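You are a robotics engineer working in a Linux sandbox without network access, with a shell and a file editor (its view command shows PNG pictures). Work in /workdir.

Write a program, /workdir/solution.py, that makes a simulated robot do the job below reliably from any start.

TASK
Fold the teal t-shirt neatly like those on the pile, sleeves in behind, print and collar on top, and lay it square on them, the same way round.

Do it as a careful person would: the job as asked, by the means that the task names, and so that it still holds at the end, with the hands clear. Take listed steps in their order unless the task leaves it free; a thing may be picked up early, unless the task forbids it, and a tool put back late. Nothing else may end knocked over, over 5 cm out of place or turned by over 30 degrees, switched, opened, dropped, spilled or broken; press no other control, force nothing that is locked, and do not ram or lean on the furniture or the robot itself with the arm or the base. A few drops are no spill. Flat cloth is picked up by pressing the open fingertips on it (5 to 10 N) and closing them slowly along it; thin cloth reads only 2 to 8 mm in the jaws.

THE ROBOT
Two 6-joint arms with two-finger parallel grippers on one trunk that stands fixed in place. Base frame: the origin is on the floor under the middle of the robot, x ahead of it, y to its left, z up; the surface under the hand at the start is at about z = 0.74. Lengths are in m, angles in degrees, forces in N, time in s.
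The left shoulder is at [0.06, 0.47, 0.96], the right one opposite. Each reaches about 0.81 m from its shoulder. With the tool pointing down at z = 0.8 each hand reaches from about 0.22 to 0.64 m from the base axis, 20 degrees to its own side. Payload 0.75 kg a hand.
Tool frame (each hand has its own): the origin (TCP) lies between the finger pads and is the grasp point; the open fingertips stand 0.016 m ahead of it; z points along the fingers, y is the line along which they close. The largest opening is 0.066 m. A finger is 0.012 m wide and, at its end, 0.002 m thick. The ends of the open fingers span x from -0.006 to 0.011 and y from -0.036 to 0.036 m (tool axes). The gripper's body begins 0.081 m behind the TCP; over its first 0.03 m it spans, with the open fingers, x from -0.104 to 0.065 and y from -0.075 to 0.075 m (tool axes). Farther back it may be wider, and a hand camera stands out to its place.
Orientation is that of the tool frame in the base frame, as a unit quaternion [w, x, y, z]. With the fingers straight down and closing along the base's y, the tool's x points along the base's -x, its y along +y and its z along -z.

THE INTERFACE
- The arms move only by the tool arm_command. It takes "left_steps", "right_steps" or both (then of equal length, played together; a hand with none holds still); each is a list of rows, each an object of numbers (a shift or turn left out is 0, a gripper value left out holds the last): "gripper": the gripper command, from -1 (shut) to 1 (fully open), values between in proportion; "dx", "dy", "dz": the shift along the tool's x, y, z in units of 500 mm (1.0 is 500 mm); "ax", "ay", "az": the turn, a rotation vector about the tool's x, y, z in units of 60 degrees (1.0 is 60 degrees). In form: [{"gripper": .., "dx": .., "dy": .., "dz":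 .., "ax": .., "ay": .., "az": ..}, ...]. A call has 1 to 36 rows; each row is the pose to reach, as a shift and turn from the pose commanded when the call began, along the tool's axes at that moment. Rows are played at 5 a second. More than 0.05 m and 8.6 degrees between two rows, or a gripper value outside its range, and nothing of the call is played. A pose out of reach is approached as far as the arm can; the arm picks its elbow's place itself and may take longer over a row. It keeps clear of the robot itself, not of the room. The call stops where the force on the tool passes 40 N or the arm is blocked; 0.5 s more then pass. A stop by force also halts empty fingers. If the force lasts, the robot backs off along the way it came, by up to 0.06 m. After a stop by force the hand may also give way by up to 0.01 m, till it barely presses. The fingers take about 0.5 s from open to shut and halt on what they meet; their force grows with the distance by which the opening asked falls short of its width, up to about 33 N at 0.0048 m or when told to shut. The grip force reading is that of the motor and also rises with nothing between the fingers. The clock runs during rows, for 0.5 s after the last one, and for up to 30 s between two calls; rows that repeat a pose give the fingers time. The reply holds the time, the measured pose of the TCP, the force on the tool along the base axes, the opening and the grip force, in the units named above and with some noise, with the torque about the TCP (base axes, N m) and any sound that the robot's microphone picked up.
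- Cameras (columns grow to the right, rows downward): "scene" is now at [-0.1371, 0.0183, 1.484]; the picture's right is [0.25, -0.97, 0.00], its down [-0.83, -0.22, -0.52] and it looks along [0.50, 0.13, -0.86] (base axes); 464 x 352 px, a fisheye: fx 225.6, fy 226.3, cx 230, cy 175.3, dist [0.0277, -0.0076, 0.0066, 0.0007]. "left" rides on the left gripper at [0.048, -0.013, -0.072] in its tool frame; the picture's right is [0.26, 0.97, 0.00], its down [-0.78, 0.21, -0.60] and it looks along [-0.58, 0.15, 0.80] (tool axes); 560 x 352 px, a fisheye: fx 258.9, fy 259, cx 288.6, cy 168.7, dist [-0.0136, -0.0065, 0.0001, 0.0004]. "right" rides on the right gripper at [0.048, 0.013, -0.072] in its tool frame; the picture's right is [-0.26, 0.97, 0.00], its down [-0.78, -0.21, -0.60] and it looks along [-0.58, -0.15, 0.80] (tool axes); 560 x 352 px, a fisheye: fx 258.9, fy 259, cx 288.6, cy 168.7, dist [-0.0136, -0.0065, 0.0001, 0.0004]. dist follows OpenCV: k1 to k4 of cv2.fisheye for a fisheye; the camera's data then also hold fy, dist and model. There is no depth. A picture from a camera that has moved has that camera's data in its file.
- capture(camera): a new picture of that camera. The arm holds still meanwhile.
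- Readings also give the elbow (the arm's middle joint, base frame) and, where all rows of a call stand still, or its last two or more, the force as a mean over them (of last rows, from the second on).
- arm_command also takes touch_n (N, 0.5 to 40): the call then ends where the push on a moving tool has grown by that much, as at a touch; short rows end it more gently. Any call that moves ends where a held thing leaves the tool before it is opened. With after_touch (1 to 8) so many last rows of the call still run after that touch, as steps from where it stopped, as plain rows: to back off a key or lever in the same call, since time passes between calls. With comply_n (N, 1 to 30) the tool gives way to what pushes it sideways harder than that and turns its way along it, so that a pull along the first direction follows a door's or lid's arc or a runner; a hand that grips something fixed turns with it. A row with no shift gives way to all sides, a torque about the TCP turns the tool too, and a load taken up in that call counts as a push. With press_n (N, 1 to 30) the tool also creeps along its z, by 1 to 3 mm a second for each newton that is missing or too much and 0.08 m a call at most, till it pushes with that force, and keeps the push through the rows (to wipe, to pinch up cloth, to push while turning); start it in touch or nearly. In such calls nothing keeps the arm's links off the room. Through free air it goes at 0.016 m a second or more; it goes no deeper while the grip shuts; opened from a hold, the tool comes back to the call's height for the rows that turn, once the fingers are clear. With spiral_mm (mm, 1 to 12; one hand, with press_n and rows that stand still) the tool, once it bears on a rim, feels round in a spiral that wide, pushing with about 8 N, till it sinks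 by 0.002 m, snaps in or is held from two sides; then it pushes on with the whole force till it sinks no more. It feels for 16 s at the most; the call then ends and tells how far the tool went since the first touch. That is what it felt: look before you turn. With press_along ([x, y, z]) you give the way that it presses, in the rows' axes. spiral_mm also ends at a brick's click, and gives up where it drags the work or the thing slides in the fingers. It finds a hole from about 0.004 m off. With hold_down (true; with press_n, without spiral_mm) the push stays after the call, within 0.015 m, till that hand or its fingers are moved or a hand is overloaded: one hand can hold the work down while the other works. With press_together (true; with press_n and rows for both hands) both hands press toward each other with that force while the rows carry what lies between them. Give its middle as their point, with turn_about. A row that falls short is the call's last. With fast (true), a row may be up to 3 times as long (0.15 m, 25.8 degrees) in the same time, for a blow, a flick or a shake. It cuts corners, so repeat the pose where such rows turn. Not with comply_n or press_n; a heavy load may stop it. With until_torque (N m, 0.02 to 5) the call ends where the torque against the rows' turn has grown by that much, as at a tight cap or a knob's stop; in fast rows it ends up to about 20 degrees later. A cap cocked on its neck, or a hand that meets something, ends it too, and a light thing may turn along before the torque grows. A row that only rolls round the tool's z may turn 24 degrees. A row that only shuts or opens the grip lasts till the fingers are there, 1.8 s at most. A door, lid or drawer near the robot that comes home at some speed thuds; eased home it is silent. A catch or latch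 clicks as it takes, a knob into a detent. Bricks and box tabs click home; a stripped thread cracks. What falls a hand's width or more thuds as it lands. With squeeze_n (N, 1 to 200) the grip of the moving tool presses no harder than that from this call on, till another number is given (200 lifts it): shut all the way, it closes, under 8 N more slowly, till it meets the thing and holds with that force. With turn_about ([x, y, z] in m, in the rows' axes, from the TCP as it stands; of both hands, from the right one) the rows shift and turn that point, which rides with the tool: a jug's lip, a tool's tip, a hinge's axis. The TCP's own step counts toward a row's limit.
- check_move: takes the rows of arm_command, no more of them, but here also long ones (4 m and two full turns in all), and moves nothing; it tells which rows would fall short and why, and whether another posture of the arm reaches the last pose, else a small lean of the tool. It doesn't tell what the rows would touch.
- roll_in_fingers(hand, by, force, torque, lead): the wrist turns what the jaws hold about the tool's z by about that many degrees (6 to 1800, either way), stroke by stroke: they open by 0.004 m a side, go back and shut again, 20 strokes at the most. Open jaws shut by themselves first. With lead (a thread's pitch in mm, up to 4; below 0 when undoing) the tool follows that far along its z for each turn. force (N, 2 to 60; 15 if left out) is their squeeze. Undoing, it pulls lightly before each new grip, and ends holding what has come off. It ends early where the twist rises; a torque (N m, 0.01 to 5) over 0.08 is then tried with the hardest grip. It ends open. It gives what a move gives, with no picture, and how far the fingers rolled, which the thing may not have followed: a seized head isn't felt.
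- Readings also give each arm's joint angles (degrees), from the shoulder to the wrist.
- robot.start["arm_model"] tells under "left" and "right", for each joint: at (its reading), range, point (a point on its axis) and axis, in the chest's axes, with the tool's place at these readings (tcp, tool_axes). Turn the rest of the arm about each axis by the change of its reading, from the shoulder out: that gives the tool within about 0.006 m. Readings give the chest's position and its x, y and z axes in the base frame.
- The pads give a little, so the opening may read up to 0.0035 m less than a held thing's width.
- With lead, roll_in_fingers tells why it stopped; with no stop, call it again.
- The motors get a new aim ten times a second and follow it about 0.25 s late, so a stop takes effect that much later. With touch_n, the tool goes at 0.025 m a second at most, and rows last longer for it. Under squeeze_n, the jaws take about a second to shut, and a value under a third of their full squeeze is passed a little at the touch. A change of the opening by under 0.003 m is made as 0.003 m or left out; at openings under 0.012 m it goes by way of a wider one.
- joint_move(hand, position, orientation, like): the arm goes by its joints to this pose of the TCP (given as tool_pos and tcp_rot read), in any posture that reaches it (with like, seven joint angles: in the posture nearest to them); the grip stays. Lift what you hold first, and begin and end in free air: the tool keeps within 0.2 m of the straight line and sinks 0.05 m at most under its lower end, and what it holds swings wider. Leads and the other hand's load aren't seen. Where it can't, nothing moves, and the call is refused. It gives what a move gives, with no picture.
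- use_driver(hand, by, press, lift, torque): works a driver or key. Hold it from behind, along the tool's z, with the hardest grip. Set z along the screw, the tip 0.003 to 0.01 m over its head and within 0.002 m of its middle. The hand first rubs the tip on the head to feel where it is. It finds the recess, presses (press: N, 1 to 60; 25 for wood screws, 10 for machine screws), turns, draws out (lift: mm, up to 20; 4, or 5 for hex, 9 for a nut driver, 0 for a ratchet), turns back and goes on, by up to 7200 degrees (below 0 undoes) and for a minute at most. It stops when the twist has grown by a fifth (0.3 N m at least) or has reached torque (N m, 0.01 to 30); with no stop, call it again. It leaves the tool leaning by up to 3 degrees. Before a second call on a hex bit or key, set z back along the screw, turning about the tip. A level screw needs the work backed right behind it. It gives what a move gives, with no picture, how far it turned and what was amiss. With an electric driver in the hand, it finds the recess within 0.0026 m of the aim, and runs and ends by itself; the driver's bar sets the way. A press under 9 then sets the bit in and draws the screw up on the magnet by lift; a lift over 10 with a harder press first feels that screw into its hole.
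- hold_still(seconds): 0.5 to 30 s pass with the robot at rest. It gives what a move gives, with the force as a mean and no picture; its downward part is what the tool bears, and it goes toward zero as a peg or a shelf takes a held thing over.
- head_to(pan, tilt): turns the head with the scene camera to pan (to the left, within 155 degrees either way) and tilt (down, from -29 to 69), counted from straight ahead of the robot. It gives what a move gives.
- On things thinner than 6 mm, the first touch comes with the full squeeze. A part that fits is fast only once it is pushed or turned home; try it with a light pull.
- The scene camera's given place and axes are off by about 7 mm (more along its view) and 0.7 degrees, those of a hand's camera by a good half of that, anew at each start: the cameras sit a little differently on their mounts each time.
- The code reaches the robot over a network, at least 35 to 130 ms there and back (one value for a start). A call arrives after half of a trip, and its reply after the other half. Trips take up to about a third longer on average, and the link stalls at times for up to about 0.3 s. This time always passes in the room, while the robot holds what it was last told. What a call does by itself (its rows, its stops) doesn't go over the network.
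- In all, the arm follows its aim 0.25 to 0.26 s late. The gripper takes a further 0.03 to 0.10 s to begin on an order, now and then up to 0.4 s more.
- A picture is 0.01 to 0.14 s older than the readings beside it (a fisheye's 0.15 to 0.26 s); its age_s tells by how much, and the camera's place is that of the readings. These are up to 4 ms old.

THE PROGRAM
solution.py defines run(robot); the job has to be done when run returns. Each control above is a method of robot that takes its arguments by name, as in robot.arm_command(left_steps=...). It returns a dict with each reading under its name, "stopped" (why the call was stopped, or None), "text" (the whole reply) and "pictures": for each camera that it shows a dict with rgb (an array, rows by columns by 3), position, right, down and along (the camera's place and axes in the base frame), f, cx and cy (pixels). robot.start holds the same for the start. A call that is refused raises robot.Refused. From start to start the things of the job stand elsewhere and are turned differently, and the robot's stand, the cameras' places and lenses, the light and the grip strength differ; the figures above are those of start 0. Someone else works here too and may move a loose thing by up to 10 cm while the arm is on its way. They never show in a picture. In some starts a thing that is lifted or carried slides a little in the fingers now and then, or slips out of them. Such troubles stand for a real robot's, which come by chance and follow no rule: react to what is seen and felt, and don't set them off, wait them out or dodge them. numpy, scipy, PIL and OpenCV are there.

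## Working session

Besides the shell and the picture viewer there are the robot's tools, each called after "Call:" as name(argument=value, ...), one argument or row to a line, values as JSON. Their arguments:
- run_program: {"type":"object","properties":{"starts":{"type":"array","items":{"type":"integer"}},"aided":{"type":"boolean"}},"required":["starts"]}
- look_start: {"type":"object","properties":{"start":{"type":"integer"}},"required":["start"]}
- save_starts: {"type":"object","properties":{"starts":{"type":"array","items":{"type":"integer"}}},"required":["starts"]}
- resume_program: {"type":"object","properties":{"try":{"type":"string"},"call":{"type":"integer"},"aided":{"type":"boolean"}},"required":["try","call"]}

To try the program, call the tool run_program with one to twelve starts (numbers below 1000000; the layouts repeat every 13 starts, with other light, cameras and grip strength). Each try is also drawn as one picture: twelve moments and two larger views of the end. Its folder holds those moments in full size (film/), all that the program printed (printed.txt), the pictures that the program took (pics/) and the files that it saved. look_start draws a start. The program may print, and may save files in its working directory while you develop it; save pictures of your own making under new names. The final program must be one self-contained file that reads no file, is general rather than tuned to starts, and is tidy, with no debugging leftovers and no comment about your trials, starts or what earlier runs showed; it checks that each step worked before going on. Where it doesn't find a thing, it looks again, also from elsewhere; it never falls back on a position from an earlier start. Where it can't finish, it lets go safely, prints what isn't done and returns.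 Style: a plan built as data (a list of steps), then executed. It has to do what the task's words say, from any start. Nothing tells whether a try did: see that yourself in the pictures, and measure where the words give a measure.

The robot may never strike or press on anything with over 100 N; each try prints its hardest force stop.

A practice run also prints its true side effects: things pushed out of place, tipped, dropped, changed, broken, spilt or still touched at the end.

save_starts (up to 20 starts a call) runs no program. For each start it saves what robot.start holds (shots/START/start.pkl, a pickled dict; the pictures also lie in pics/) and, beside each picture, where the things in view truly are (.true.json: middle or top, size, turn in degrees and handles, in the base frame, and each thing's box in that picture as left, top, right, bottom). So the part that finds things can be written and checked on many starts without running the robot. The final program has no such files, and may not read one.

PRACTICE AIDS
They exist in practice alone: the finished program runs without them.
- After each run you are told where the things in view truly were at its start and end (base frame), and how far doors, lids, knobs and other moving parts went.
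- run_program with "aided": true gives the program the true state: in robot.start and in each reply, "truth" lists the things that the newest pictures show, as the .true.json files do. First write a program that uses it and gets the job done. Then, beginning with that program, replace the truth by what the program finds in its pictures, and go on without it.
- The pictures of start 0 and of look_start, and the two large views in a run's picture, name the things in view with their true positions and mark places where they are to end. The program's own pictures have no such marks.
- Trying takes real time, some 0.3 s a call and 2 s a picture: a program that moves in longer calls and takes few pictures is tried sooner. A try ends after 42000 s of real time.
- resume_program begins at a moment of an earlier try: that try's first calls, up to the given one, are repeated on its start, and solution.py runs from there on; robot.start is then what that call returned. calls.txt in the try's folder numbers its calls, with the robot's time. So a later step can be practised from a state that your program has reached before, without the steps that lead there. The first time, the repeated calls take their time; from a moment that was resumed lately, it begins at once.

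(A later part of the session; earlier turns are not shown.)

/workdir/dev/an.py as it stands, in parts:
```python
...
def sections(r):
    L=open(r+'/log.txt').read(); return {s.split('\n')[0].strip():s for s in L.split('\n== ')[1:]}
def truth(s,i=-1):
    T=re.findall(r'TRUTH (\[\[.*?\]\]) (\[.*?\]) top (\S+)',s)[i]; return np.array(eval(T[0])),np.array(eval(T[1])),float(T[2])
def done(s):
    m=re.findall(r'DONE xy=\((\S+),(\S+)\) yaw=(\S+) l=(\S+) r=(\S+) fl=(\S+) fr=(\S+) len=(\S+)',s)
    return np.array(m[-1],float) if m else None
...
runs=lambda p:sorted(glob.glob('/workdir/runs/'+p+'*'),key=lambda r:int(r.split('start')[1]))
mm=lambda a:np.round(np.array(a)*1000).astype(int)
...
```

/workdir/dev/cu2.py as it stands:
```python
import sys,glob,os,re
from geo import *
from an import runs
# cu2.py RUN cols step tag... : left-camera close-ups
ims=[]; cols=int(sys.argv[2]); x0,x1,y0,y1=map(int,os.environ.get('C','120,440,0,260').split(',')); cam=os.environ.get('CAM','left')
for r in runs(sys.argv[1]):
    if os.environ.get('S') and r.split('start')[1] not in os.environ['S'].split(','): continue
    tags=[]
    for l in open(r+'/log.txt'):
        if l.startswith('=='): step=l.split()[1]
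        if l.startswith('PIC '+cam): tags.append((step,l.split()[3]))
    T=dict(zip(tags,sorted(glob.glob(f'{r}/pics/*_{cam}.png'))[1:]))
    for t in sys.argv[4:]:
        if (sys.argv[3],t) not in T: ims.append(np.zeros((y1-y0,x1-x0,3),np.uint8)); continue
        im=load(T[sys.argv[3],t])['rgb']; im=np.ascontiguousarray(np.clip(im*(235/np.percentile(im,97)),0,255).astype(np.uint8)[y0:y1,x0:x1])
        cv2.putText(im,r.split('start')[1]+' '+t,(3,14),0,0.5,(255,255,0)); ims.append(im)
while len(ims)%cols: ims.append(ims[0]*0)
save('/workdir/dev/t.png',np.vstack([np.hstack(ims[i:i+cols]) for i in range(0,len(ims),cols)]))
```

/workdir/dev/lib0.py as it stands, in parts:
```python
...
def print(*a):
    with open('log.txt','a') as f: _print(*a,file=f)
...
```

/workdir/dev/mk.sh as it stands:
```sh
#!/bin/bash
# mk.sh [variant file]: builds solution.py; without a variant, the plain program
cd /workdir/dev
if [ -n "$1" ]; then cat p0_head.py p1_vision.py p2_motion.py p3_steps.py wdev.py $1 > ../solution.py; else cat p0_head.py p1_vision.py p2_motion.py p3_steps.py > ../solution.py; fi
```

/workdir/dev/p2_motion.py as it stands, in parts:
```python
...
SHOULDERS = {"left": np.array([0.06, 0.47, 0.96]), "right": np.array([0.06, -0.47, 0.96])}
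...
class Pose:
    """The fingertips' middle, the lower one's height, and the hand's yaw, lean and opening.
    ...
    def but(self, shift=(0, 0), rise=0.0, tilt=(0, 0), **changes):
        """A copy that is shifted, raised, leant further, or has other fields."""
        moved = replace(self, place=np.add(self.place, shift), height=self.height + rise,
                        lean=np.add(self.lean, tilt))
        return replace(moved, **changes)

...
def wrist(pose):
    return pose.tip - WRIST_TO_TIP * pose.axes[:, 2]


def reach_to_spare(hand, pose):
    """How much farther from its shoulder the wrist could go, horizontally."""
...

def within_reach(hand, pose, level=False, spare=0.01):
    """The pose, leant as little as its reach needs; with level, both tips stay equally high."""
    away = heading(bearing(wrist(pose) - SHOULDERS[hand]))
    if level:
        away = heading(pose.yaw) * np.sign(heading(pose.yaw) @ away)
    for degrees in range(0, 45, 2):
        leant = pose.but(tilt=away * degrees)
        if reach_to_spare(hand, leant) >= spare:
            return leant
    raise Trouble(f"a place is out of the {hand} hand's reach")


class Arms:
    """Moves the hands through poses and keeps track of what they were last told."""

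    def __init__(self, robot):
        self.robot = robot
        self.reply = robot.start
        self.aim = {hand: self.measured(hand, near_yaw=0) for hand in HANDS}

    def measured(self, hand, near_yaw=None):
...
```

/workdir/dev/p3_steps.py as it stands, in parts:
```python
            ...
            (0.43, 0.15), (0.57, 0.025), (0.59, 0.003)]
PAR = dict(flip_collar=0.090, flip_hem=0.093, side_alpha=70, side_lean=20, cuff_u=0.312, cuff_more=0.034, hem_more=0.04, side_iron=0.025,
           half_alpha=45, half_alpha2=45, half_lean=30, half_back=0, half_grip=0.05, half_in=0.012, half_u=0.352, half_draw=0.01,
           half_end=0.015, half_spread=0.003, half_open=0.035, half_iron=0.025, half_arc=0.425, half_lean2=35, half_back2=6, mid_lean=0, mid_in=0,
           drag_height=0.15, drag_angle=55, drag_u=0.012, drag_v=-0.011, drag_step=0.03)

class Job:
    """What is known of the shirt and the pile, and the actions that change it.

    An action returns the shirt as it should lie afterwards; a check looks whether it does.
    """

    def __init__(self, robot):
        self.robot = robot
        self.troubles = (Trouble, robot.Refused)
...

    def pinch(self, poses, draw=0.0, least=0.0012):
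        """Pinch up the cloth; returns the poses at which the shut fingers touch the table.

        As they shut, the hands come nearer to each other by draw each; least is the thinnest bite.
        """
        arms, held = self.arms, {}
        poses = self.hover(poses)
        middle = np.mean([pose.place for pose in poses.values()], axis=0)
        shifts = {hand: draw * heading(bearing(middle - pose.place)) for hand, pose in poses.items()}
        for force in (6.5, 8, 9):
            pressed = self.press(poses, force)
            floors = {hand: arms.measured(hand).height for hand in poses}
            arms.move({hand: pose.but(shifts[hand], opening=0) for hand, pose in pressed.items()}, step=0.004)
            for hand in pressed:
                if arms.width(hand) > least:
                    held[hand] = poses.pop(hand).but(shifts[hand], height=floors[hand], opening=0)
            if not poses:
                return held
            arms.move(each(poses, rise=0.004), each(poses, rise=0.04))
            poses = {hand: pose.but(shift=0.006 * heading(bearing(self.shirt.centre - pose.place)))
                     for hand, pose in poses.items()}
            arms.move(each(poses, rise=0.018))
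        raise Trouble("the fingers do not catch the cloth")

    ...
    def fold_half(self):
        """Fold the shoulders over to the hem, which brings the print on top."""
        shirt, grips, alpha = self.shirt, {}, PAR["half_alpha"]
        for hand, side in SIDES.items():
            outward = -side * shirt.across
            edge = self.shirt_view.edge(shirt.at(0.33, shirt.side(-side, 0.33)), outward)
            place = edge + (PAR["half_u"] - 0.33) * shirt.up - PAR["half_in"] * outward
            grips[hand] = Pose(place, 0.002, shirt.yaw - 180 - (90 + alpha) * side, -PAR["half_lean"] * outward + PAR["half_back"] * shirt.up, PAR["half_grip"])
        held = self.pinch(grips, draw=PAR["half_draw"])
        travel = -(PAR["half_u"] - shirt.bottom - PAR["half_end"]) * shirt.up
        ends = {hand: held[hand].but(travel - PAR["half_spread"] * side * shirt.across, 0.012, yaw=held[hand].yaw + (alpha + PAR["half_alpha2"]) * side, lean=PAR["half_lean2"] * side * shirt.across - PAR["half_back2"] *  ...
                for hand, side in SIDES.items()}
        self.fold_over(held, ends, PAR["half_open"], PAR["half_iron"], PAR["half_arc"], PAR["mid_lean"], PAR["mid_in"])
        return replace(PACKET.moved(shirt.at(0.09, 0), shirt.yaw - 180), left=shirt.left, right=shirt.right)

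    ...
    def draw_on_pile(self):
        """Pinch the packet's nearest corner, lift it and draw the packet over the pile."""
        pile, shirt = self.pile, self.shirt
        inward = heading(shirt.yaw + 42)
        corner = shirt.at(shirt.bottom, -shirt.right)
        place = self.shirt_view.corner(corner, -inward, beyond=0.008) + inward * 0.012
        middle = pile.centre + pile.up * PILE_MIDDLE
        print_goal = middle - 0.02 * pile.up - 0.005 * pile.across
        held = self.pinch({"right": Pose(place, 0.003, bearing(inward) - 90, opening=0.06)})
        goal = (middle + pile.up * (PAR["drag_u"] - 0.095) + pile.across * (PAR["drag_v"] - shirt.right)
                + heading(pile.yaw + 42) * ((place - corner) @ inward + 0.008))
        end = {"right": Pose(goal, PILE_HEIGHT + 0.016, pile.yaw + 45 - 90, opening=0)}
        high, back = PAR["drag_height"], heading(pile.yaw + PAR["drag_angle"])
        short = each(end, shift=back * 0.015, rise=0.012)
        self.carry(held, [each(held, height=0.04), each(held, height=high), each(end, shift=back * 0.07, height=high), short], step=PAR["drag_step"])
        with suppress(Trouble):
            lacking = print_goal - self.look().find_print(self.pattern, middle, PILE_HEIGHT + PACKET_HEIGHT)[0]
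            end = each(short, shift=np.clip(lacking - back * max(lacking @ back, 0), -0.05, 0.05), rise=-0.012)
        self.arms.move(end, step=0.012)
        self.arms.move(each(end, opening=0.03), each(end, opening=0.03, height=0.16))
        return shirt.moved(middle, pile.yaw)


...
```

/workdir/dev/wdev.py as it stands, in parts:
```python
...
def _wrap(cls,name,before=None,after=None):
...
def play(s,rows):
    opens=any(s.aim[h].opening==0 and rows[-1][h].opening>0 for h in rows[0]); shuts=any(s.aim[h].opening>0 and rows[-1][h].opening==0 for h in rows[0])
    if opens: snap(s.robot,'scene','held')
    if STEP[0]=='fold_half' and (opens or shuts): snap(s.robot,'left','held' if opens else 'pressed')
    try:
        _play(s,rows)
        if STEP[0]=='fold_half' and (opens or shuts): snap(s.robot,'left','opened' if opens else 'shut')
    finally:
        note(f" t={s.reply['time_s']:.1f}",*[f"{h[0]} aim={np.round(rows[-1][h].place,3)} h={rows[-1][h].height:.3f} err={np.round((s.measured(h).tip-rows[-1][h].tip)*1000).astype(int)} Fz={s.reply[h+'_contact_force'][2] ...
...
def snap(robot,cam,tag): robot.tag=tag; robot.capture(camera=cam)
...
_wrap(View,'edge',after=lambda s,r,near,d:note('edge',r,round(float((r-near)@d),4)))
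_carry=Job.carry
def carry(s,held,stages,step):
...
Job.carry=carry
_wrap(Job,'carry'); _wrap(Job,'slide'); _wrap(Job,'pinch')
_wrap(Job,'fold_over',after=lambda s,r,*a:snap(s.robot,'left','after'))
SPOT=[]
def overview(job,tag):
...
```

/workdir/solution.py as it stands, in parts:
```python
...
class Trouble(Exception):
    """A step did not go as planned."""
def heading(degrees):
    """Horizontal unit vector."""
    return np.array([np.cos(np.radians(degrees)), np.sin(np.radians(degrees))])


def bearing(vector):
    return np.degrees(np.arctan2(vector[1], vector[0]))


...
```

```bash
cd /workdir/dev; cat > nk.py <<'EOF'
import re,sys,numpy as np
from an import *
hd=lambda a:np.array([np.cos(np.radians(a)),np.sin(np.radians(a))])
# neck relative to hem corners' middle (u beyond hem, v to the left) per stage
for r in [r for p in sys.argv[1:] for r in runs(p)]:
    S=sections(r); out=[r.split('start')[1]]; v0=None
    for k in ('turn_strip','fold_half','bring_to_pile','draw_on_pile'):
        d=done(S.get(k,''))
        if d is None: continue
        c,n,z=truth(S[k]); a=d[2]-(180 if k=='turn_strip' else 0)
        if k=='draw_on_pile': a=float(re.findall(r'PILE \S+ \S+ (\S+)',open(r+'/log.txt').read())[-1])
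        q=(n-(c[0]+c[1])/2)[:2]; u=q@hd(a); v=q@hd(a+90)
        if v0 is None: v0=v; out+=['strip',mm(d[:2]),d[2],'w',mm(2*d[3]),'fl',d[5],'v0',mm(v)]; continue
        out+=['|',k[:6],mm([u,v-v0]),'z',mm(z-(0.801 if k=='draw_on_pile' else 0.742))]
        if k=='fold_half': out+=['fit',mm(d[:2]),d[2],mm([2*d[3],d[7]])]
    print(*out)
EOF
python3 nk.py 017 018; python3 cl.py 018; cat cl.py
```

```text
104 strip [440  -2] 178.5 w 152 fl 0.009 v0 1 | fold_h [34  6] z 40 fit [557  -6] -11.4 [186 155] | bring_ [35 -3] z 38 | draw_o [  9 -41] z 38
105 strip [443  -7] 176.8 w 160 fl 0.006 v0 21 | fold_h [54 -1] z 43 fit [564 -12] -6.6 [194 161] | bring_ [53  2] z 43 | draw_o [ 30 -29] z 31
106 strip [438 -17] 178.0 w 162 fl -0.011 v0 8 | fold_h [21 -6] z 42 fit [553 -27] -3.2 [180 175] | bring_ [26 -8] z 42 | draw_o [ 10 -26] z 42
107 strip [439  -8] 173.9 w 154 fl 0.007 v0 7 | fold_h [26 -1] z 56 fit [552 -14] -13.4 [172 171] | bring_ [26 -6] z 54 | draw_o [ 18 -25] z 52
108 strip [441  -6] 179.9 w 152 fl -0.007 v0 -2 | fold_h [46  5] z 40 fit [553   0] -16.5 [186 182] | bring_ [48  5] z 40 | draw_o [ 41 -20] z 38
109 strip [438  -3] 181.3 w 152 fl -0.005 v0 3 | fold_h [22 -6] z 47 fit [552   0] -5.2 [186 155] | bring_ [24 -7] z 47 | draw_o [ -4 -64] z 34
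110 strip [438  -3] 180.5 w 154 fl -0.032 v0 8 | fold_h [44 -2] z 41 fit [559   5] -2.8 [180 180] | bring_ [42 -1] z 39 | draw_o [ 26 -22] z 36
111 strip [444   0] 178.4 w 146 fl -0.014 v0 -3 | fold_h [44 -6] z 47 fit [562   8] -8.5 [168 171] | bring_ [46 -3] z 44 | draw_o [ 30 -59] z 38
112 strip [444  -1] 180.9 w 154 fl 0.004 v0 16 | fold_h [46  0] z 37 fit [570   3] -3.6 [170 173] | bring_ [45 -3] z 38 | draw_o [ 42 -17] z 36
114 strip [436  10] 175.3 w 176 fl -0.032 v0 -6 | fold_h [14 -8] z 44 fit [525   3] -4.8 [186 168] | bring_ [ 13 -10] z 44 | draw_o [ -4 -39] z 36
115 strip [431   0] 181.3 w 150 fl 0.004 v0 -6 | fold_h [29 -6] z 45 fit [550   9] 7.8 [190 181] | bring_ [31 -1] z 44 | draw_o [ 31 -16] z 46
116 strip [445  -5] 182.8 w 156 fl 0.021 v0 25 | fold_h [61 -4] z 42 fit [563   4] -0.1 [178 176] | bring_ [61 -3] z 42 | draw_o [ 46 -23] z 37
117 strip [438   7] 182.6 w 150 fl 0.03 v0 4 | fold_h [46  0] z 34 fit [545  21] 2.8 [164 174] | bring_ [45  0] z 34 | draw_o [ 37 -30] z 43
118 strip [439  -9] 176.2 w 156 fl 0.014 v0 10
119 strip [434  -3] 178.2 w 166 fl 0.004 v0 -2 | fold_h [18 -1] z 32 fit [527  -8] -2.5 [174 184] | bring_ [18 -1] z 31 | draw_o [  6 -45] z 34
120 strip [443  -3] 176.0 w 150 fl -0.004 v0 6 | fold_h [ 50 -13] z 52 fit [551  -6] -6.1 [156 166] | bring_ [ 50 -17] z 51
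121 strip [442  -6] 180.3 w 140 fl 0.056 v0 6 | fold_h [36 -2] z 37 fit [557  -3] -0.6 [152 176] | bring_ [36  0] z 35 | draw_o [ 13 -25] z 41
122 strip [440 -11] 177.6 w 152 fl 0.007 v0 11 | fold_h [-10  -7] z 45 fit [567 -13] -10.7 [162 172] | bring_ [-10  -7] z 44 | draw_o [-22 -19] z 37
123 strip [442  -2] 177.5 w 158 fl -0.02 v0 12 | fold_h [ 3 -9] z 36 fit [555  -8] -6.4 [168 162] | bring_ [ 3 -9] z 34 | draw_o [  9 -24] z 41
124 strip [440  -9] 177.8 w 158 fl -0.027 v0 17
125 strip [447 -14] 176.8 w 148 fl 0.014 v0 14 | fold_h [46 -7] z 31 fit [564 -19] -5.3 [156 172] | bring_ [45 -6] z 30 | draw_o [ 35 -24] z 37
127 strip [445  -1] 176.1 w 158 fl 0.004 v0 4 | fold_h [26  6] z 36 fit [548 -14] -5.7 [170 165] | bring_ [26  6] z 36 | draw_o [ 21 -12] z 41
128 strip [445  -2] 180.1 w 158 fl -0.015 v0 -3 | fold_h [ 2 -8] z 38 fit [555  -1] -6.5 [174 169] | bring_ [ 4 -5] z 37 | draw_o [ -4 -19] z 39
129 strip [445   2] 180.8 w 158 fl 0.024 v0 17 | fold_h [3 2] z 39 fit [567   7] -1.0 [166 183] | bring_ [3 0] z 39 | draw_o [-20 -38] z 36
117 w,l [162 177] yaw 4 pileerr [ 6 -3] proff [-205 -241] 5 short [-13  -5] move [-14 -17] endhand [-55 -78] final [-13  -5] 13 truemid [-13  11]
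119 w,l [180 161] yaw 7 pileerr [ 2 -9] proff [-242 -237] -6 short [-22  -2] move [ 0 -3] endhand [-52 -83] final [-22  -2] 1 truemid [0 8]
121 w,l [154 188] yaw 9 pileerr [ 5 -1] proff [-234 -230] -4 short [-13  -9] move [-10  -7] endhand [-50 -61] final [-13  -9] 5 truemid [-8 -6]
122 w,l [156 175] yaw 17 pileerr [4 2] proff [-271 -148] -24 short [-34   1] move [  9 -30] endhand [-42 -82] final [-34   1] 1 truemid [-7 -2]
123 w,l [168 161] yaw 14 pileerr [ 9 -1] proff [-233 -209] -35 short [-18  -9] move [-13 -16] endhand [-53 -75] final [-18  -9] -10 truemid [ -6 -17]
125 w,l [152 178] yaw 12 pileerr [ 4 -2] proff [-241 -205] -17 short [-16  -5] move [-15 -14] endhand [-60 -69] final [-16  -5] -6 truemid [-12  -3]
127 w,l [170 167] yaw 9 pileerr [5 1] proff [-220 -235] -12 short [-14 -10] move [-18  -1] endhand [-58 -55] final [-14 -10] -9 truemid [-4 -8]
128 w,l [176 156] yaw 15 pileerr [ 1 -6] proff [-277 -185] -14 short [-31   6] move [ 10 -12] endhand [-42 -72] final [-31   6] -6 truemid [-17  16]
129 w,l [164 167] yaw 17 pileerr [3 5] proff [-267 -156] -52 short [-27  -8] move [  4 -20] endhand [-43 -69] final [-27  -8] -4 truemid [ 0 -3]
import re,sys,numpy as np
from an import *
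hd=lambda a:np.array([np.cos(np.radians(a)),np.sin(np.radians(a))])
for r in [r for p in sys.argv[1:] for r in runs(p)]:
    S=sections(r)
    if 'draw_on_pile' not in S or 'DONE' not in S['draw_on_pile']: continue
    s=S['draw_on_pile']; d=done(S['bring_to_pile']); P=np.array(re.findall(r'pile xy=\((\S+),(\S+)\) yaw=(\S+)',S['bring_to_pile'])[-1],float)
    T=np.array(re.findall(r'TOP \[\s*(\S+)\s+(\S+)\s+(\S+)\s+(\S+?)\s*\]',s)[0],float); R=np.array([hd(T[3]),hd(T[3]+90)]); Rp=np.array([hd(d[2]),hd(d[2]+90)])
    pr=np.array(re.findall(r'print \[\s*(\S+)\s+(\S+?)\s*\] (\S+)',s),float); aims=np.array(re.findall(r'r aim=\[\s*(\S+)\s+(\S+?)\s*\] h=(\S+) err=\[\s*(\S+)\s+(\S+)',s),float)
    mid=P[:2]+0.012*hd(P[2]); m=np.array(eval(re.findall(r'mid (\[.*?\])',s)[-1]))[:2]; i=[k for k,a in enumerate(aims) if abs(a[2]-0.087)<0.002][0]
    print(r.split('start')[1],'w,l',mm([2*d[3],d[7]]),'yaw',round(d[2]-T[3]),'pileerr',mm(R@(mid-T[:2])),'proff',mm(Rp@(pr[0,:2]-d[:2])),round(pr[0,2]-d[2]),'short',mm(R@(pr[1,:2]-mid)),'move',mm(R@(aims[i+1,:2]-aims[i,:2])),'endhand',mm(R@(aims[i+1,:2]+aims[i+1,3:]/1000-T[:2])),'final',mm(R@(pr[-1,:2]-mid)),round(pr[-1,2]-T[3]),'truemid',mm(R@(m-T[:2])))
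```

```bash
cd /workdir/dev; cat > hs.py <<'EOF'
import re,sys,numpy as np
from an import *
# hem shift during half fold; true extents
for r in [r for p in sys.argv[1:] for r in runs(p)]:
    S=sections(r)
    if done(S.get('fold_half','')) is None: continue
    a=truth(S['turn_strip']); b=truth(S['fold_half'])
    aims=re.findall(r'l aim=\[\s*(\S+)\s+(\S+?)\s*\] h=(\S+) .*? w=(\S+) r aim=\[\s*(\S+)\s+(\S+?)\s*\]',S['fold_half']); A=np.array([x for x in aims if float(x[3])<0.012],float)
    print(r.split('start')[1],'hem before',mm(a[0][:2,:2].mean(0)),'shift',mm((b[0]-a[0])[:2,:2]).ravel(),'neck',mm(a[1][:2]),mm(b[1]-[0,0,.742]),'pinch',mm(A[-3,[0,1,4,5]]),'end',mm(A[-1,[0,1,4,5]]))
EOF
python3 hs.py 018; S=122,123,125,127,129 C=130,430,20,240 python3 cu2.py 018 5 fold_half pressed shut mid held after
```

```text
117 hem before [609  20] shift [-9  2 -9  1] neck [247   8] [646  28   6] pinch [278  61 281 -56] end [613  83 617 -52]
119 hem before [613  -9] shift [-3  6  5  6] neck [248   0] [632  -7   2] pinch [282  53 280 -61] end [606  64 604 -80]
120 hem before [615 -11] shift [-12  13 -15   8] neck [257  20] [651 -13   0] pinch [283  68 275 -51] end [622  50 613 -82]
121 hem before [605 -11] shift [ 2 -1  7  2] neck [255  -7] [646  -7   9] pinch [296  53 288 -64] end [613  66 614 -76]
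122 hem before [620 -24] shift [ 29 -12  20 -12] neck [254   3] [636 -30   6] pinch [290  55 284 -61] end [617  53 611 -89]
123 hem before [613 -25] shift [11 -8 17 -6] neck [252   3] [630 -29  22] pinch [290  66 280 -59] end [618  57 612 -80]
125 hem before [616 -38] shift [-2  1  4  1] neck [256  -3] [664 -33   4] pinch [295  54 287 -64] end [625  43 617 -92]
127 hem before [622 -24] shift [ -1  -5  -2 -22] neck [255   6] [647 -29   0] pinch [284  69 276 -59] end [625  53 622 -83]
128 hem before [619  -4] shift [ 8 -7 18  5] neck [257  -8] [633 -16   6] pinch [294  47 295 -65] end [618  63 618 -77]
129 hem before [610 -28] shift [17  3 23 -1] neck [260 -15] [633  -7   4] pinch [292  63 292 -69] end [617  76 619 -74]
```

View /workdir/dev/t.png

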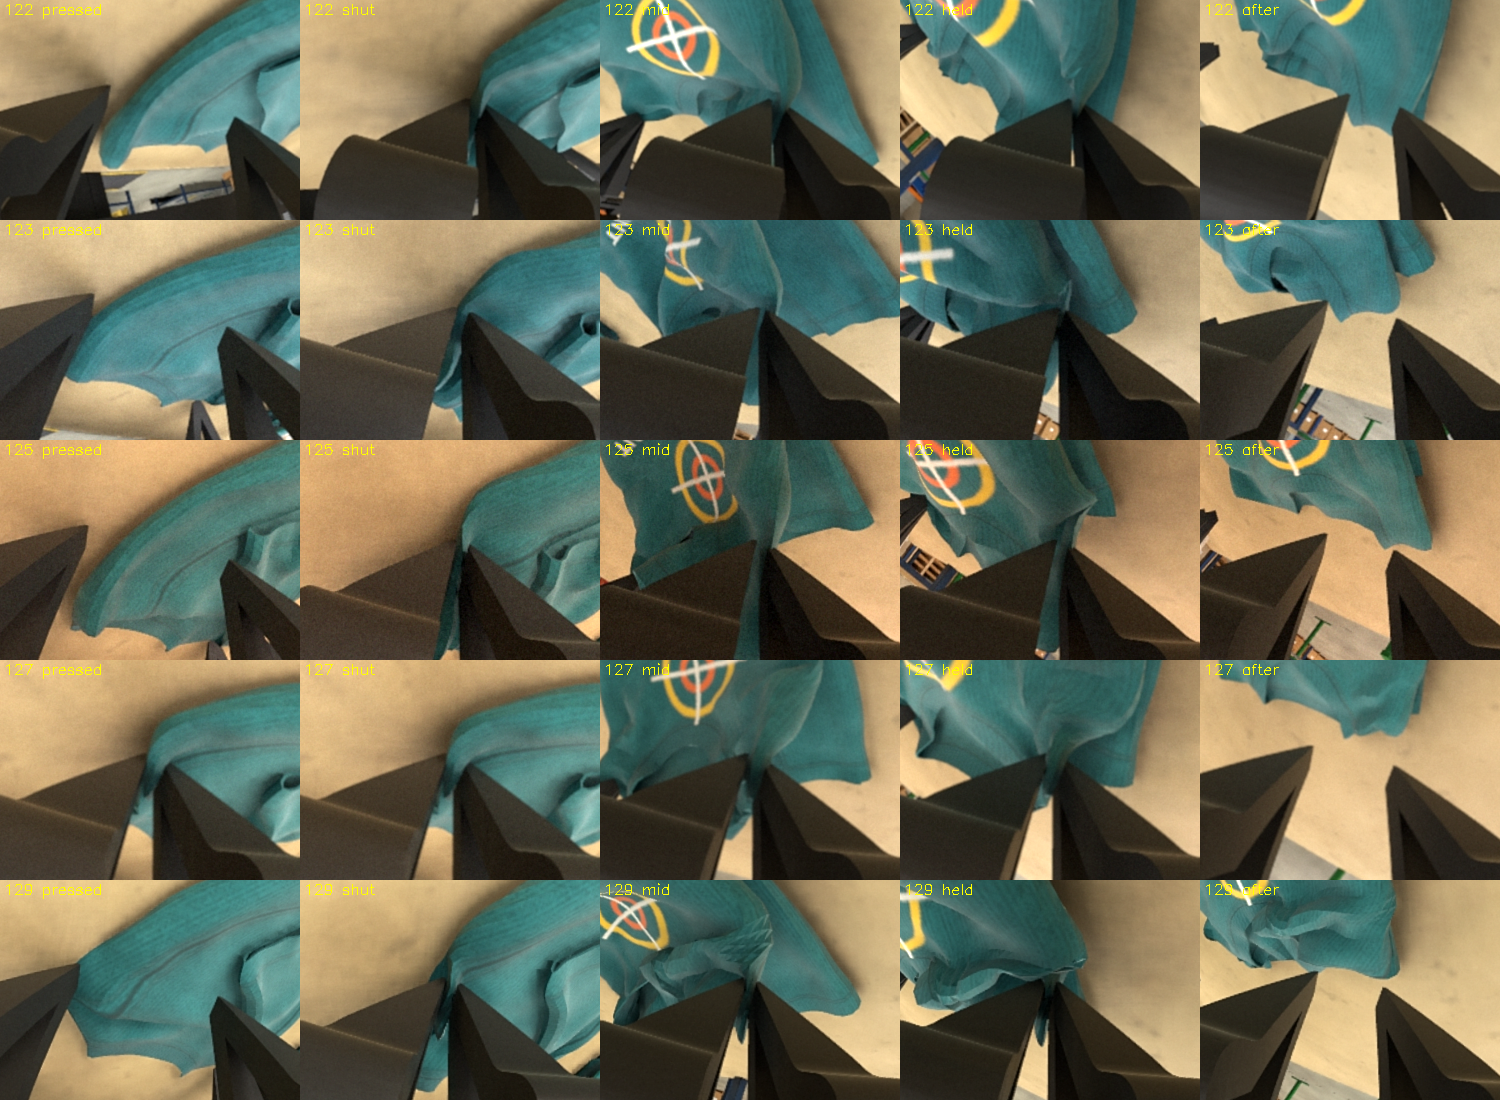

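```bash
cd /workdir/dev; mkdir -p old18; cp p?_*.py wdev.py old18/
python3 - <<'EOF'
import re
p=open('p2_motion.py').read()
old=p[p.index('def within_reach'):p.index('class Arms')]
new='''def within_reach(hand, pose, level=False, spare=0.01):
    """The pose, leant as little as its reach needs; with level, the tips stay level if they can."""
    away = heading(bearing(wrist(pose) - SHOULDERS[hand]))
    along = heading(pose.yaw) * (heading(pose.yaw) @ away)
    for askew in (0, 0.15, 0.4, 1) if level else (1,):
        for degrees in range(0, 45, 2):
            leant = pose.but(tilt=degrees * heading(bearing(along + askew * (away - along))))
            if reach_to_spare(hand, leant) >= spare:
                return leant
    raise Trouble(f"a place is out of the {hand} hand's reach")


'''
open('p2_motion.py','w').write(p.replace(old,new))
p=open('p3_steps.py').read()
p=p.replace("middle = np.mean([pose.place for pose in poses.values()], axis=0)","middle = np.mean([pose.place for pose in poses.values()], axis=0) if len(poses) > 1 else self.shirt.centre")
p=p.replace("def pinch(self, poses, draw=0.0, least=0.0012):","def pinch(self, poses, draw=0.0, least=0.0012, ease=0.0):")
p=p.replace("pose.but(shifts[hand], opening=0) for hand, pose in pressed.items()}, step=0.004)","pose.but(shifts[hand], ease, opening=0) for hand, pose in pressed.items()}, step=0.004)")
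p=p.replace('held = self.pinch(grips, draw=PAR["half_draw"])','held = self.pinch(grips, draw=PAR["half_draw"], least=0.0022, ease=PAR["half_ease"])')
p=p.replace('travel = -(PAR["half_u"] - shirt.bottom - PAR["half_end"]) * shirt.up','travel = -(PAR["half_u"] - shirt.bottom - PAR["half_end"]) * shirt.up - PAR["half_shift"] * shirt.across')
p=p.replace("+ inward * 0.012\n",'+ inward * PAR["corner_in"]\n')
p=p.replace('held = self.pinch({"right": Pose(place, 0.003, bearing(inward) - 90, opening=0.06)})','held = self.pinch({"right": Pose(place, 0.003, bearing(inward) - 90, inward * PAR["corner_lean"], PAR["corner_grip"])}, draw=PAR["corner_draw"], ease=PAR["corner_ease"])')
p=p.replace('((place - corner) @ inward + 0.008))','((held["right"].place - corner) @ inward + 0.008))')
old=p[p.index('PAR = dict('):p.index('class Job')]
new='''PAR = dict(flip_collar=0.090, flip_hem=0.093, side_alpha=70, side_lean=20, cuff_u=0.312, cuff_more=0.034, hem_more=0.04, side_iron=0.012,
           half_alpha=50, half_alpha2=60, half_lean=25, half_back=-5, half_grip=0.055, half_in=0.016, half_u=0.348, half_draw=0.01, half_ease=0.003, half_shift=0,
           half_end=0.012, half_spread=0.012, half_open=0.025, half_iron=0.01, half_arc=0.26, half_lean2=35, half_back2=10, mid_lean=0, mid_in=0,
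           corner_in=0.012, corner_lean=0, corner_grip=0.06, corner_draw=0, corner_ease=0,
           drag_height=0.15, drag_angle=55, drag_u=0.012, drag_v=-0.011, drag_step=0.03)


'''
p=p.replace(old,new)
open('p3_steps.py','w').write(p)
p=open('wdev.py').read()
p=p.replace("""        if STEP[0]=='fold_half' and (opens or shuts): snap(s.robot,'left','opened' if opens else 'shut')
""","""        if STEP[0]=='draw_on_pile' and shuts: snap(s.robot,'scene','shut'); snap(s.robot,'right','shut')
""").replace("""    if STEP[0]=='fold_half' and (opens or shuts): snap(s.robot,'left','held' if opens else 'pressed')
""","""    if STEP[0]=='draw_on_pile' and (opens or shuts): snap(s.robot,'right','held' if opens else 'pressed')
""")
a=p.index('_carry=Job.carry'); b=p.index("_wrap(Job,'carry')")
p=p[:a]+p[b:]
p=p.replace("_wrap(Job,'fold_over',after=lambda s,r,*a:snap(s.robot,'left','after'))\n","")
open('wdev.py','w').write(p)
EOF
cat > v19.py <<'EOF'
def variant(k):
    k=min(k,8) if k<10 else k-1
    PAR.update([dict(),dict(half_alpha=60,half_lean=28,half_back=4,half_in=0.014,half_grip=0.05,half_arc=0.25),dict(half_alpha=42,half_lean=26,half_back=-2,half_u=0.352,half_grip=0.05,half_alpha2=70,half_draw=0.007,half_arc=0.27)][k%3])
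    PAR.update([dict(half_shift=0.015),dict(corner_draw=0.015,corner_in=0.008,corner_grip=0.055),dict(corner_draw=0.027,corner_in=0.008,corner_grip=0.055),dict(corner_lean=20,corner_in=0.008,corner_grip=0.055,corner_draw=0.012,corner_ease=0.003)][k%4])
EOF
./mk.sh v19.py; cd /workdir; python3 dev/mock2.py 0 1 2 3 4 5 6 7 8 10 11 12 | sort -u | cut -c1-130 | grep -v ' 6[89]\., ' | head -30; grep -n "half_shift\|corner_" solution.py | cut -c1-150
```

```text
10 time 109; 11 time 111; 12 time 113; 
495:           half_alpha=50, half_alpha2=60, half_lean=25, half_back=-5, half_grip=0.055, half_in=0.016, half_u=0.348, half_draw=0.01, half_ease=0.00
497:           corner_in=0.012, corner_lean=0, corner_grip=0.06, corner_draw=0, corner_ease=0,
782:        travel = -(PAR["half_u"] - shirt.bottom - PAR["half_end"]) * shirt.up - PAR["half_shift"] * shirt.across
807:        place = self.shirt_view.corner(corner, -inward, beyond=0.008) + inward * PAR["corner_in"]
810:        held = self.pinch({"right": Pose(place, 0.003, bearing(inward) - 90, inward * PAR["corner_lean"], PAR["corner_grip"])}, draw=PAR["corner_d
942:    PAR.update([dict(half_shift=0.015),dict(corner_draw=0.015,corner_in=0.008,corner_grip=0.055),dict(corner_draw=0.027,corner_in=0.008,corner_gri
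```

Call:
run_program(
  starts=[130,131,132,133,134,135,136,137,138,140,141,142],
  aided=true,
)

```text
start 130: the program ran to its end; ended at 143 s after 87 calls; force stops 0; side effects: none; picture: runs/019_start130/film.png
truly, at the start (base frame, m): teal t-shirt middle [0.423, 0.035, 0.742], its own corners (two of the hem, then the upper outer ends) [[0.192, 0.142, 0.742], [0.252, -0.153, 0.742], [0.567, -0.171, 0.743], [0.476, 0.281, 0.743]], the middle of its top edge [0.599, 0.071, 0.742], 100% lying open; folded teal t-shirt middle [0.344, -0.401, 0.791], turned -78.0 degrees; folded teal t-shirt middle [0.343, -0.392, 0.77], turned -76.0 degrees; folded teal t-shirt middle [0.34, -0.399, 0.75], turned -79.0 degrees
truly, at the end (base frame, m): teal t-shirt middle [0.327, -0.4, 0.813], its own corners (two of the hem, then the upper outer ends) [[0.392, -0.338, 0.809], [0.401, -0.396, 0.816], [0.335, -0.401, 0.806], [0.373, -0.426, 0.828]], the middle of its top edge [0.422, -0.371, 0.803], 28% lying open; folded teal t-shirt middle [0.344, -0.401, 0.791], turned -78.0 degrees; folded teal t-shirt middle [0.343, -0.392, 0.77], turned -76.0 degrees; folded teal t-shirt middle [0.34, -0.399, 0.75], turned -79.0 degrees
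The shirt lies folded on the pile.

start 131: the program ran to its end; ended at 145 s after 85 calls; force stops 0; side effects: none; picture: runs/019_start131/film.png
truly, at the start (base frame, m): teal t-shirt middle [0.453, 0.061, 0.742], its own corners (two of the hem, then the upper outer ends) [[0.244, 0.206, 0.742], [0.252, -0.095, 0.742], [0.56, -0.166, 0.743], [0.547, 0.294, 0.743]], the middle of its top edge [0.633, 0.066, 0.742], 100% lying open; folded teal t-shirt middle [0.348, -0.386, 0.791], turned -84.0 degrees; folded teal t-shirt middle [0.348, -0.378, 0.77], turned -83.0 degrees; folded teal t-shirt middle [0.343, -0.385, 0.75], turned -86.0 degrees
truly, at the end (base frame, m): teal t-shirt middle [0.34, -0.399, 0.813], its own corners (two of the hem, then the upper outer ends) [[0.426, -0.349, 0.813], [0.428, -0.426, 0.812], [0.333, -0.397, 0.805], [0.364, -0.446, 0.817]], the middle of its top edge [0.421, -0.376, 0.807], 28% lying open; folded teal t-shirt middle [0.348, -0.386, 0.791], turned -84.0 degrees; folded teal t-shirt middle [0.348, -0.378, 0.77], turned -83.0 degrees; folded teal t-shirt middle [0.343, -0.385, 0.75], turned -86.0 degrees
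The shirt lies folded on the pile.

start 132: the program ran to its end; ended at 142 s after 92 calls; force stops 0; side effects: none; picture: runs/019_start132/film.png
truly, at the start (base frame, m): teal t-shirt middle [0.423, 0.016, 0.742], its own corners (two of the hem, then the upper outer ends) [[0.241, 0.195, 0.742], [0.198, -0.103, 0.742], [0.49, -0.226, 0.743], [0.555, 0.23, 0.743]], the middle of its top edge [0.601, -0.009, 0.742], 100% lying open; folded teal t-shirt middle [0.357, -0.362, 0.791], turned -79.0 degrees; folded teal t-shirt middle [0.357, -0.353, 0.77], turned -77.0 degrees; folded teal t-shirt middle [0.353, -0.361, 0.75], turned -80.0 degrees
truly, at the end (base frame, m): teal t-shirt middle [0.346, -0.364, 0.812], its own corners (two of the hem, then the upper outer ends) [[0.413, -0.281, 0.808], [0.421, -0.389, 0.813], [0.359, -0.381, 0.805], [0.392, -0.37, 0.814]], the middle of its top edge [0.432, -0.34, 0.807], 31% lying open; folded teal t-shirt middle [0.357, -0.362, 0.791], turned -79.0 degrees; folded teal t-shirt middle [0.357, -0.353, 0.77], turned -77.0 degrees; folded teal t-shirt middle [0.353, -0.361, 0.75], turned -80.0 degrees
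The shirt lies folded on the pile.

start 133: the program ran to its end; ended at 162 s after 96 calls; force stops 0; side effects: none; picture: runs/019_start133/film.png
truly, at the start (base frame, m): teal t-shirt middle [0.474, -0.041, 0.742], its own corners (two of the hem, then the upper outer ends) [[0.275, 0.117, 0.742], [0.263, -0.184, 0.742], [0.566, -0.275, 0.743], [0.583, 0.185, 0.743]], the middle of its top edge [0.654, -0.048, 0.742], 100% lying open; folded teal t-shirt middle [0.453, -0.484, 0.791], turned -112.0 degrees; folded teal t-shirt middle [0.453, -0.48, 0.77], turned -111.0 degrees
truly, at the end (base frame, m): teal t-shirt middle [0.45, -0.491, 0.812], its own corners (two of the hem, then the upper outer ends) [[0.548, -0.483, 0.808], [0.506, -0.549, 0.813], [0.476, -0.491, 0.806], [0.467, -0.528, 0.813]], the middle of its top edge [0.533, -0.542, 0.804], 30% lying open; folded teal t-shirt middle [0.453, -0.484, 0.791], turned -112.0 degrees; folded teal t-shirt middle [0.453, -0.48, 0.77], turned -111.0 degrees; folded teal t-shirt middle [0.445, -0.484, 0.75], turned -114.0 degrees
The shirt lies folded on the pile.

start 134: the program ran to its end; ended at 135 s after 82 calls; force stops 0; side effects: none; picture: runs/019_start134/film.png
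truly, at the start (base frame, m): teal t-shirt middle [0.495, -0.087, 0.742], its own corners (two of the hem, then the upper outer ends) [[0.26, 0.011, 0.742], [0.332, -0.282, 0.742], [0.648, -0.286, 0.743], [0.538, 0.161, 0.743]], the middle of its top edge [0.67, -0.044, 0.742], 100% lying open; folded teal t-shirt middle [0.367, -0.467, 0.791], turned -102.0 degrees; folded teal t-shirt middle [0.368, -0.462, 0.77], turned -101.0 degrees; folded teal t-shirt middle [0.36, -0.467, 0.75], turned -104.0 degrees
truly, at the end (base frame, m): teal t-shirt middle [0.354, -0.471, 0.813], its own corners (two of the hem, then the upper outer ends) [[0.441, -0.466, 0.808], [0.425, -0.511, 0.815], [0.356, -0.471, 0.805], [0.38, -0.507, 0.82]], the middle of its top edge [0.443, -0.484, 0.808], 28% lying open; folded teal t-shirt middle [0.367, -0.467, 0.791], turned -102.0 degrees; folded teal t-shirt middle [0.367, -0.462, 0.77], turned -101.0 degrees; folded teal t-shirt middle [0.36, -0.467, 0.75], turned -104.0 degrees
The shirt lies folded on the pile.

start 135: the program ran to its end; ended at 141 s after 87 calls; force stops 0; side effects: none; picture: runs/019_start135/film.png
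truly, at the start (base frame, m): teal t-shirt middle [0.484, 0.015, 0.742], its own corners (two of the hem, then the upper outer ends) [[0.344, 0.227, 0.742], [0.24, -0.056, 0.743], [0.5, -0.236, 0.743], [0.658, 0.197, 0.743]], the middle of its top edge [0.654, -0.047, 0.742], 100% lying open; folded teal t-shirt middle [0.38, -0.409, 0.791], turned -60.0 degrees; folded teal t-shirt middle [0.376, -0.408, 0.77], turned -59.0 degrees; folded teal t-shirt middle [0.375, -0.414, 0.75], turned -61.0 degrees
truly, at the end (base frame, m): teal t-shirt middle [0.383, -0.422, 0.814], its own corners (two of the hem, then the upper outer ends) [[0.446, -0.362, 0.808], [0.459, -0.422, 0.811], [0.368, -0.454, 0.817], [0.427, -0.452, 0.823]], the middle of its top edge [0.475, -0.393, 0.803], 28% lying open; folded teal t-shirt middle [0.38, -0.41, 0.791], turned -60.0 degrees; folded teal t-shirt middle [0.376, -0.408, 0.77], turned -59.0 degrees; folded teal t-shirt middle [0.375, -0.414, 0.75], turned -61.0 degrees
The shirt lies folded on the pile.

start 136: the program ran to its end; ended at 149 s after 87 calls; force stops 0; side effects: none; picture: runs/019_start136/film.png
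truly, at the start (base frame, m): teal t-shirt middle [0.426, -0.061, 0.742], its own corners (two of the hem, then the upper outer ends) [[0.225, 0.095, 0.742], [0.216, -0.206, 0.742], [0.52, -0.294, 0.743], [0.534, 0.166, 0.743]], the middle of its top edge [0.606, -0.067, 0.742], 100% lying open; folded teal t-shirt middle [0.365, -0.437, 0.791], turned -110.0 degrees; folded teal t-shirt middle [0.365, -0.433, 0.77], turned -109.0 degrees; folded teal t-shirt middle [0.357, -0.437, 0.75], turned -111.0 degrees
truly, at the end (base frame, m): teal t-shirt middle [0.359, -0.448, 0.812], its own corners (two of the hem, then the upper outer ends) [[0.431, -0.439, 0.808], [0.395, -0.503, 0.816], [0.374, -0.466, 0.806], [0.399, -0.493, 0.824]], the middle of its top edge [0.45, -0.504, 0.812], 31% lying open; folded teal t-shirt middle [0.365, -0.437, 0.791], turned -110.0 degrees; folded teal t-shirt middle [0.365, -0.433, 0.77], turned -109.0 degrees; folded teal t-shirt middle [0.357, -0.437, 0.75], turned -111.0 degrees
The shirt lies folded on the pile.

start 137: the program ran to its end; ended at 141 s after 88 calls; force stops 0; side effects: none; picture: runs/019_start137/film.png
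truly, at the start (base frame, m): teal t-shirt middle [0.441, -0.047, 0.742], its own corners (two of the hem, then the upper outer ends) [[0.215, 0.069, 0.742], [0.262, -0.228, 0.742], [0.577, -0.259, 0.743], [0.504, 0.196, 0.743]], the middle of its top edge [0.619, -0.019, 0.742], 100% lying open; folded teal t-shirt middle [0.346, -0.446, 0.791], turned -72.0 degrees; folded teal t-shirt middle [0.344, -0.437, 0.77], turned -71.0 degrees; folded teal t-shirt middle [0.341, -0.445, 0.75], turned -73.0 degrees
truly, at the end (base frame, m): teal t-shirt middle [0.346, -0.46, 0.813], its own corners (two of the hem, then the upper outer ends) [[0.416, -0.409, 0.809], [0.423, -0.467, 0.81], [0.35, -0.466, 0.806], [0.377, -0.487, 0.818]], the middle of its top edge [0.442, -0.439, 0.803], 28% lying open; folded teal t-shirt middle [0.346, -0.446, 0.791], turned -72.0 degrees; folded teal t-shirt middle [0.344, -0.437, 0.77], turned -71.0 degrees; folded teal t-shirt middle [0.341, -0.445, 0.75], turned -73.0 degrees
The shirt lies folded on the pile.

start 138: the program ran to its end; ended at 150 s after 92 calls; force stops 0; side effects: none; picture: runs/019_start138/film.png
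truly, at the start (base frame, m): teal t-shirt middle [0.433, -0.077, 0.742], its own corners (two of the hem, then the upper outer ends) [[0.211, 0.048, 0.742], [0.247, -0.251, 0.742], [0.561, -0.293, 0.743], [0.505, 0.164, 0.743]], the middle of its top edge [0.612, -0.055, 0.742], 100% lying open; folded teal t-shirt middle [0.363, -0.419, 0.791], turned -71.0 degrees; folded teal t-shirt middle [0.361, -0.41, 0.77], turned -70.0 degrees; folded teal t-shirt middle [0.358, -0.418, 0.75], turned -72.0 degrees
truly, at the end (base frame, m): teal t-shirt middle [0.353, -0.424, 0.813], its own corners (two of the hem, then the upper outer ends) [[0.404, -0.375, 0.807], [0.425, -0.44, 0.812], [0.364, -0.454, 0.808], [0.422, -0.391, 0.807]], the middle of its top edge [0.447, -0.389, 0.804], 30% lying open; folded teal t-shirt middle [0.363, -0.419, 0.791], turned -71.0 degrees; folded teal t-shirt middle [0.361, -0.41, 0.77], turned -70.0 degrees; folded teal t-shirt middle [0.358, -0.418, 0.75], turned -72.0 degrees
The shirt lies folded on the pile.

start 140: the program ran to its end; ended at 132 s after 80 calls; force stops 0; side effects: none; picture: runs/019_start140/film.png
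truly, at the start (base frame, m): teal t-shirt middle [0.428, 0.04, 0.742], its own corners (two of the hem, then the upper outer ends) [[0.189, 0.127, 0.742], [0.275, -0.162, 0.742], [0.591, -0.152, 0.743], [0.46, 0.29, 0.743]], the middle of its top edge [0.601, 0.091, 0.742], 100% lying open; folded teal t-shirt middle [0.351, -0.337, 0.791], turned -114.0 degrees; folded teal t-shirt middle [0.35, -0.334, 0.77], turned -113.0 degrees; folded teal t-shirt middle [0.342, -0.337, 0.75], turned -116.0 degrees
truly, at the end (base frame, m): teal t-shirt middle [0.345, -0.329, 0.812], its own corners (two of the hem, then the upper outer ends) [[0.429, -0.314, 0.808], [0.406, -0.376, 0.814], [0.364, -0.307, 0.806], [0.386, -0.369, 0.813]], the middle of its top edge [0.426, -0.387, 0.805], 30% lying open; folded teal t-shirt middle [0.351, -0.337, 0.791], turned -114.0 degrees; folded teal t-shirt middle [0.35, -0.334, 0.77], turned -113.0 degrees; folded teal t-shirt middle [0.342, -0.337, 0.75], turned -116.0 degrees
The shirt lies folded on the pile.

start 141: the program ran to its end; ended at 142 s after 87 calls; force stops 0; side effects: none; picture: runs/019_start141/film.png
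truly, at the start (base frame, m): teal t-shirt middle [0.502, -0.089, 0.742], its own corners (two of the hem, then the upper outer ends) [[0.292, 0.056, 0.742], [0.301, -0.245, 0.742], [0.609, -0.316, 0.743], [0.596, 0.144, 0.743]], the middle of its top edge [0.682, -0.084, 0.742], 100% lying open; folded teal t-shirt middle [0.517, -0.494, 0.791], turned -90.0 degrees; folded teal t-shirt middle [0.518, -0.49, 0.77], turned -89.0 degrees; folded teal t-shirt middle [0.513, -0.496, 0.75], turned -92.0 degrees
truly, at the end (base frame, m): teal t-shirt middle [0.502, -0.485, 0.812], its own corners (two of the hem, then the upper outer ends) [[0.574, -0.4, 0.805], [0.579, -0.497, 0.817], [0.478, -0.505, 0.813], [0.541, -0.498, 0.807]], the middle of its top edge [0.595, -0.483, 0.822], 30% lying open; folded teal t-shirt middle [0.516, -0.494, 0.791], turned -90.0 degrees; folded teal t-shirt middle [0.518, -0.49, 0.77], turned -89.0 degrees; folded teal t-shirt middle [0.513, -0.496, 0.75], turned -92.0 degrees
The shirt lies folded on the pile.

start 142: the program ran to its end; ended at 138 s after 86 calls; force stops 0; side effects: none; picture: runs/019_start142/film.png
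truly, at the start (base frame, m): teal t-shirt middle [0.401, 0.07, 0.742], its own corners (two of the hem, then the upper outer ends) [[0.198, 0.224, 0.742], [0.194, -0.077, 0.742], [0.498, -0.162, 0.743], [0.505, 0.298, 0.743]], the middle of its top edge [0.581, 0.067, 0.742], 100% lying open; folded teal t-shirt middle [0.337, -0.327, 0.791], turned -72.0 degrees; folded teal t-shirt middle [0.335, -0.318, 0.77], turned -71.0 degrees; folded teal t-shirt middle [0.332, -0.326, 0.75], turned -73.0 degrees
truly, at the end (base frame, m): teal t-shirt middle [0.329, -0.329, 0.813], its own corners (two of the hem, then the upper outer ends) [[0.387, -0.26, 0.809], [0.421, -0.347, 0.813], [0.342, -0.357, 0.815], [0.379, -0.33, 0.822]], the middle of its top edge [0.417, -0.292, 0.804], 29% lying open; folded teal t-shirt middle [0.337, -0.328, 0.791], turned -72.0 degrees; folded teal t-shirt middle [0.335, -0.318, 0.77], turned -71.0 degrees; folded teal t-shirt middle [0.332, -0.326, 0.75], turned -73.0 degrees
The shirt lies folded on the pile.
```

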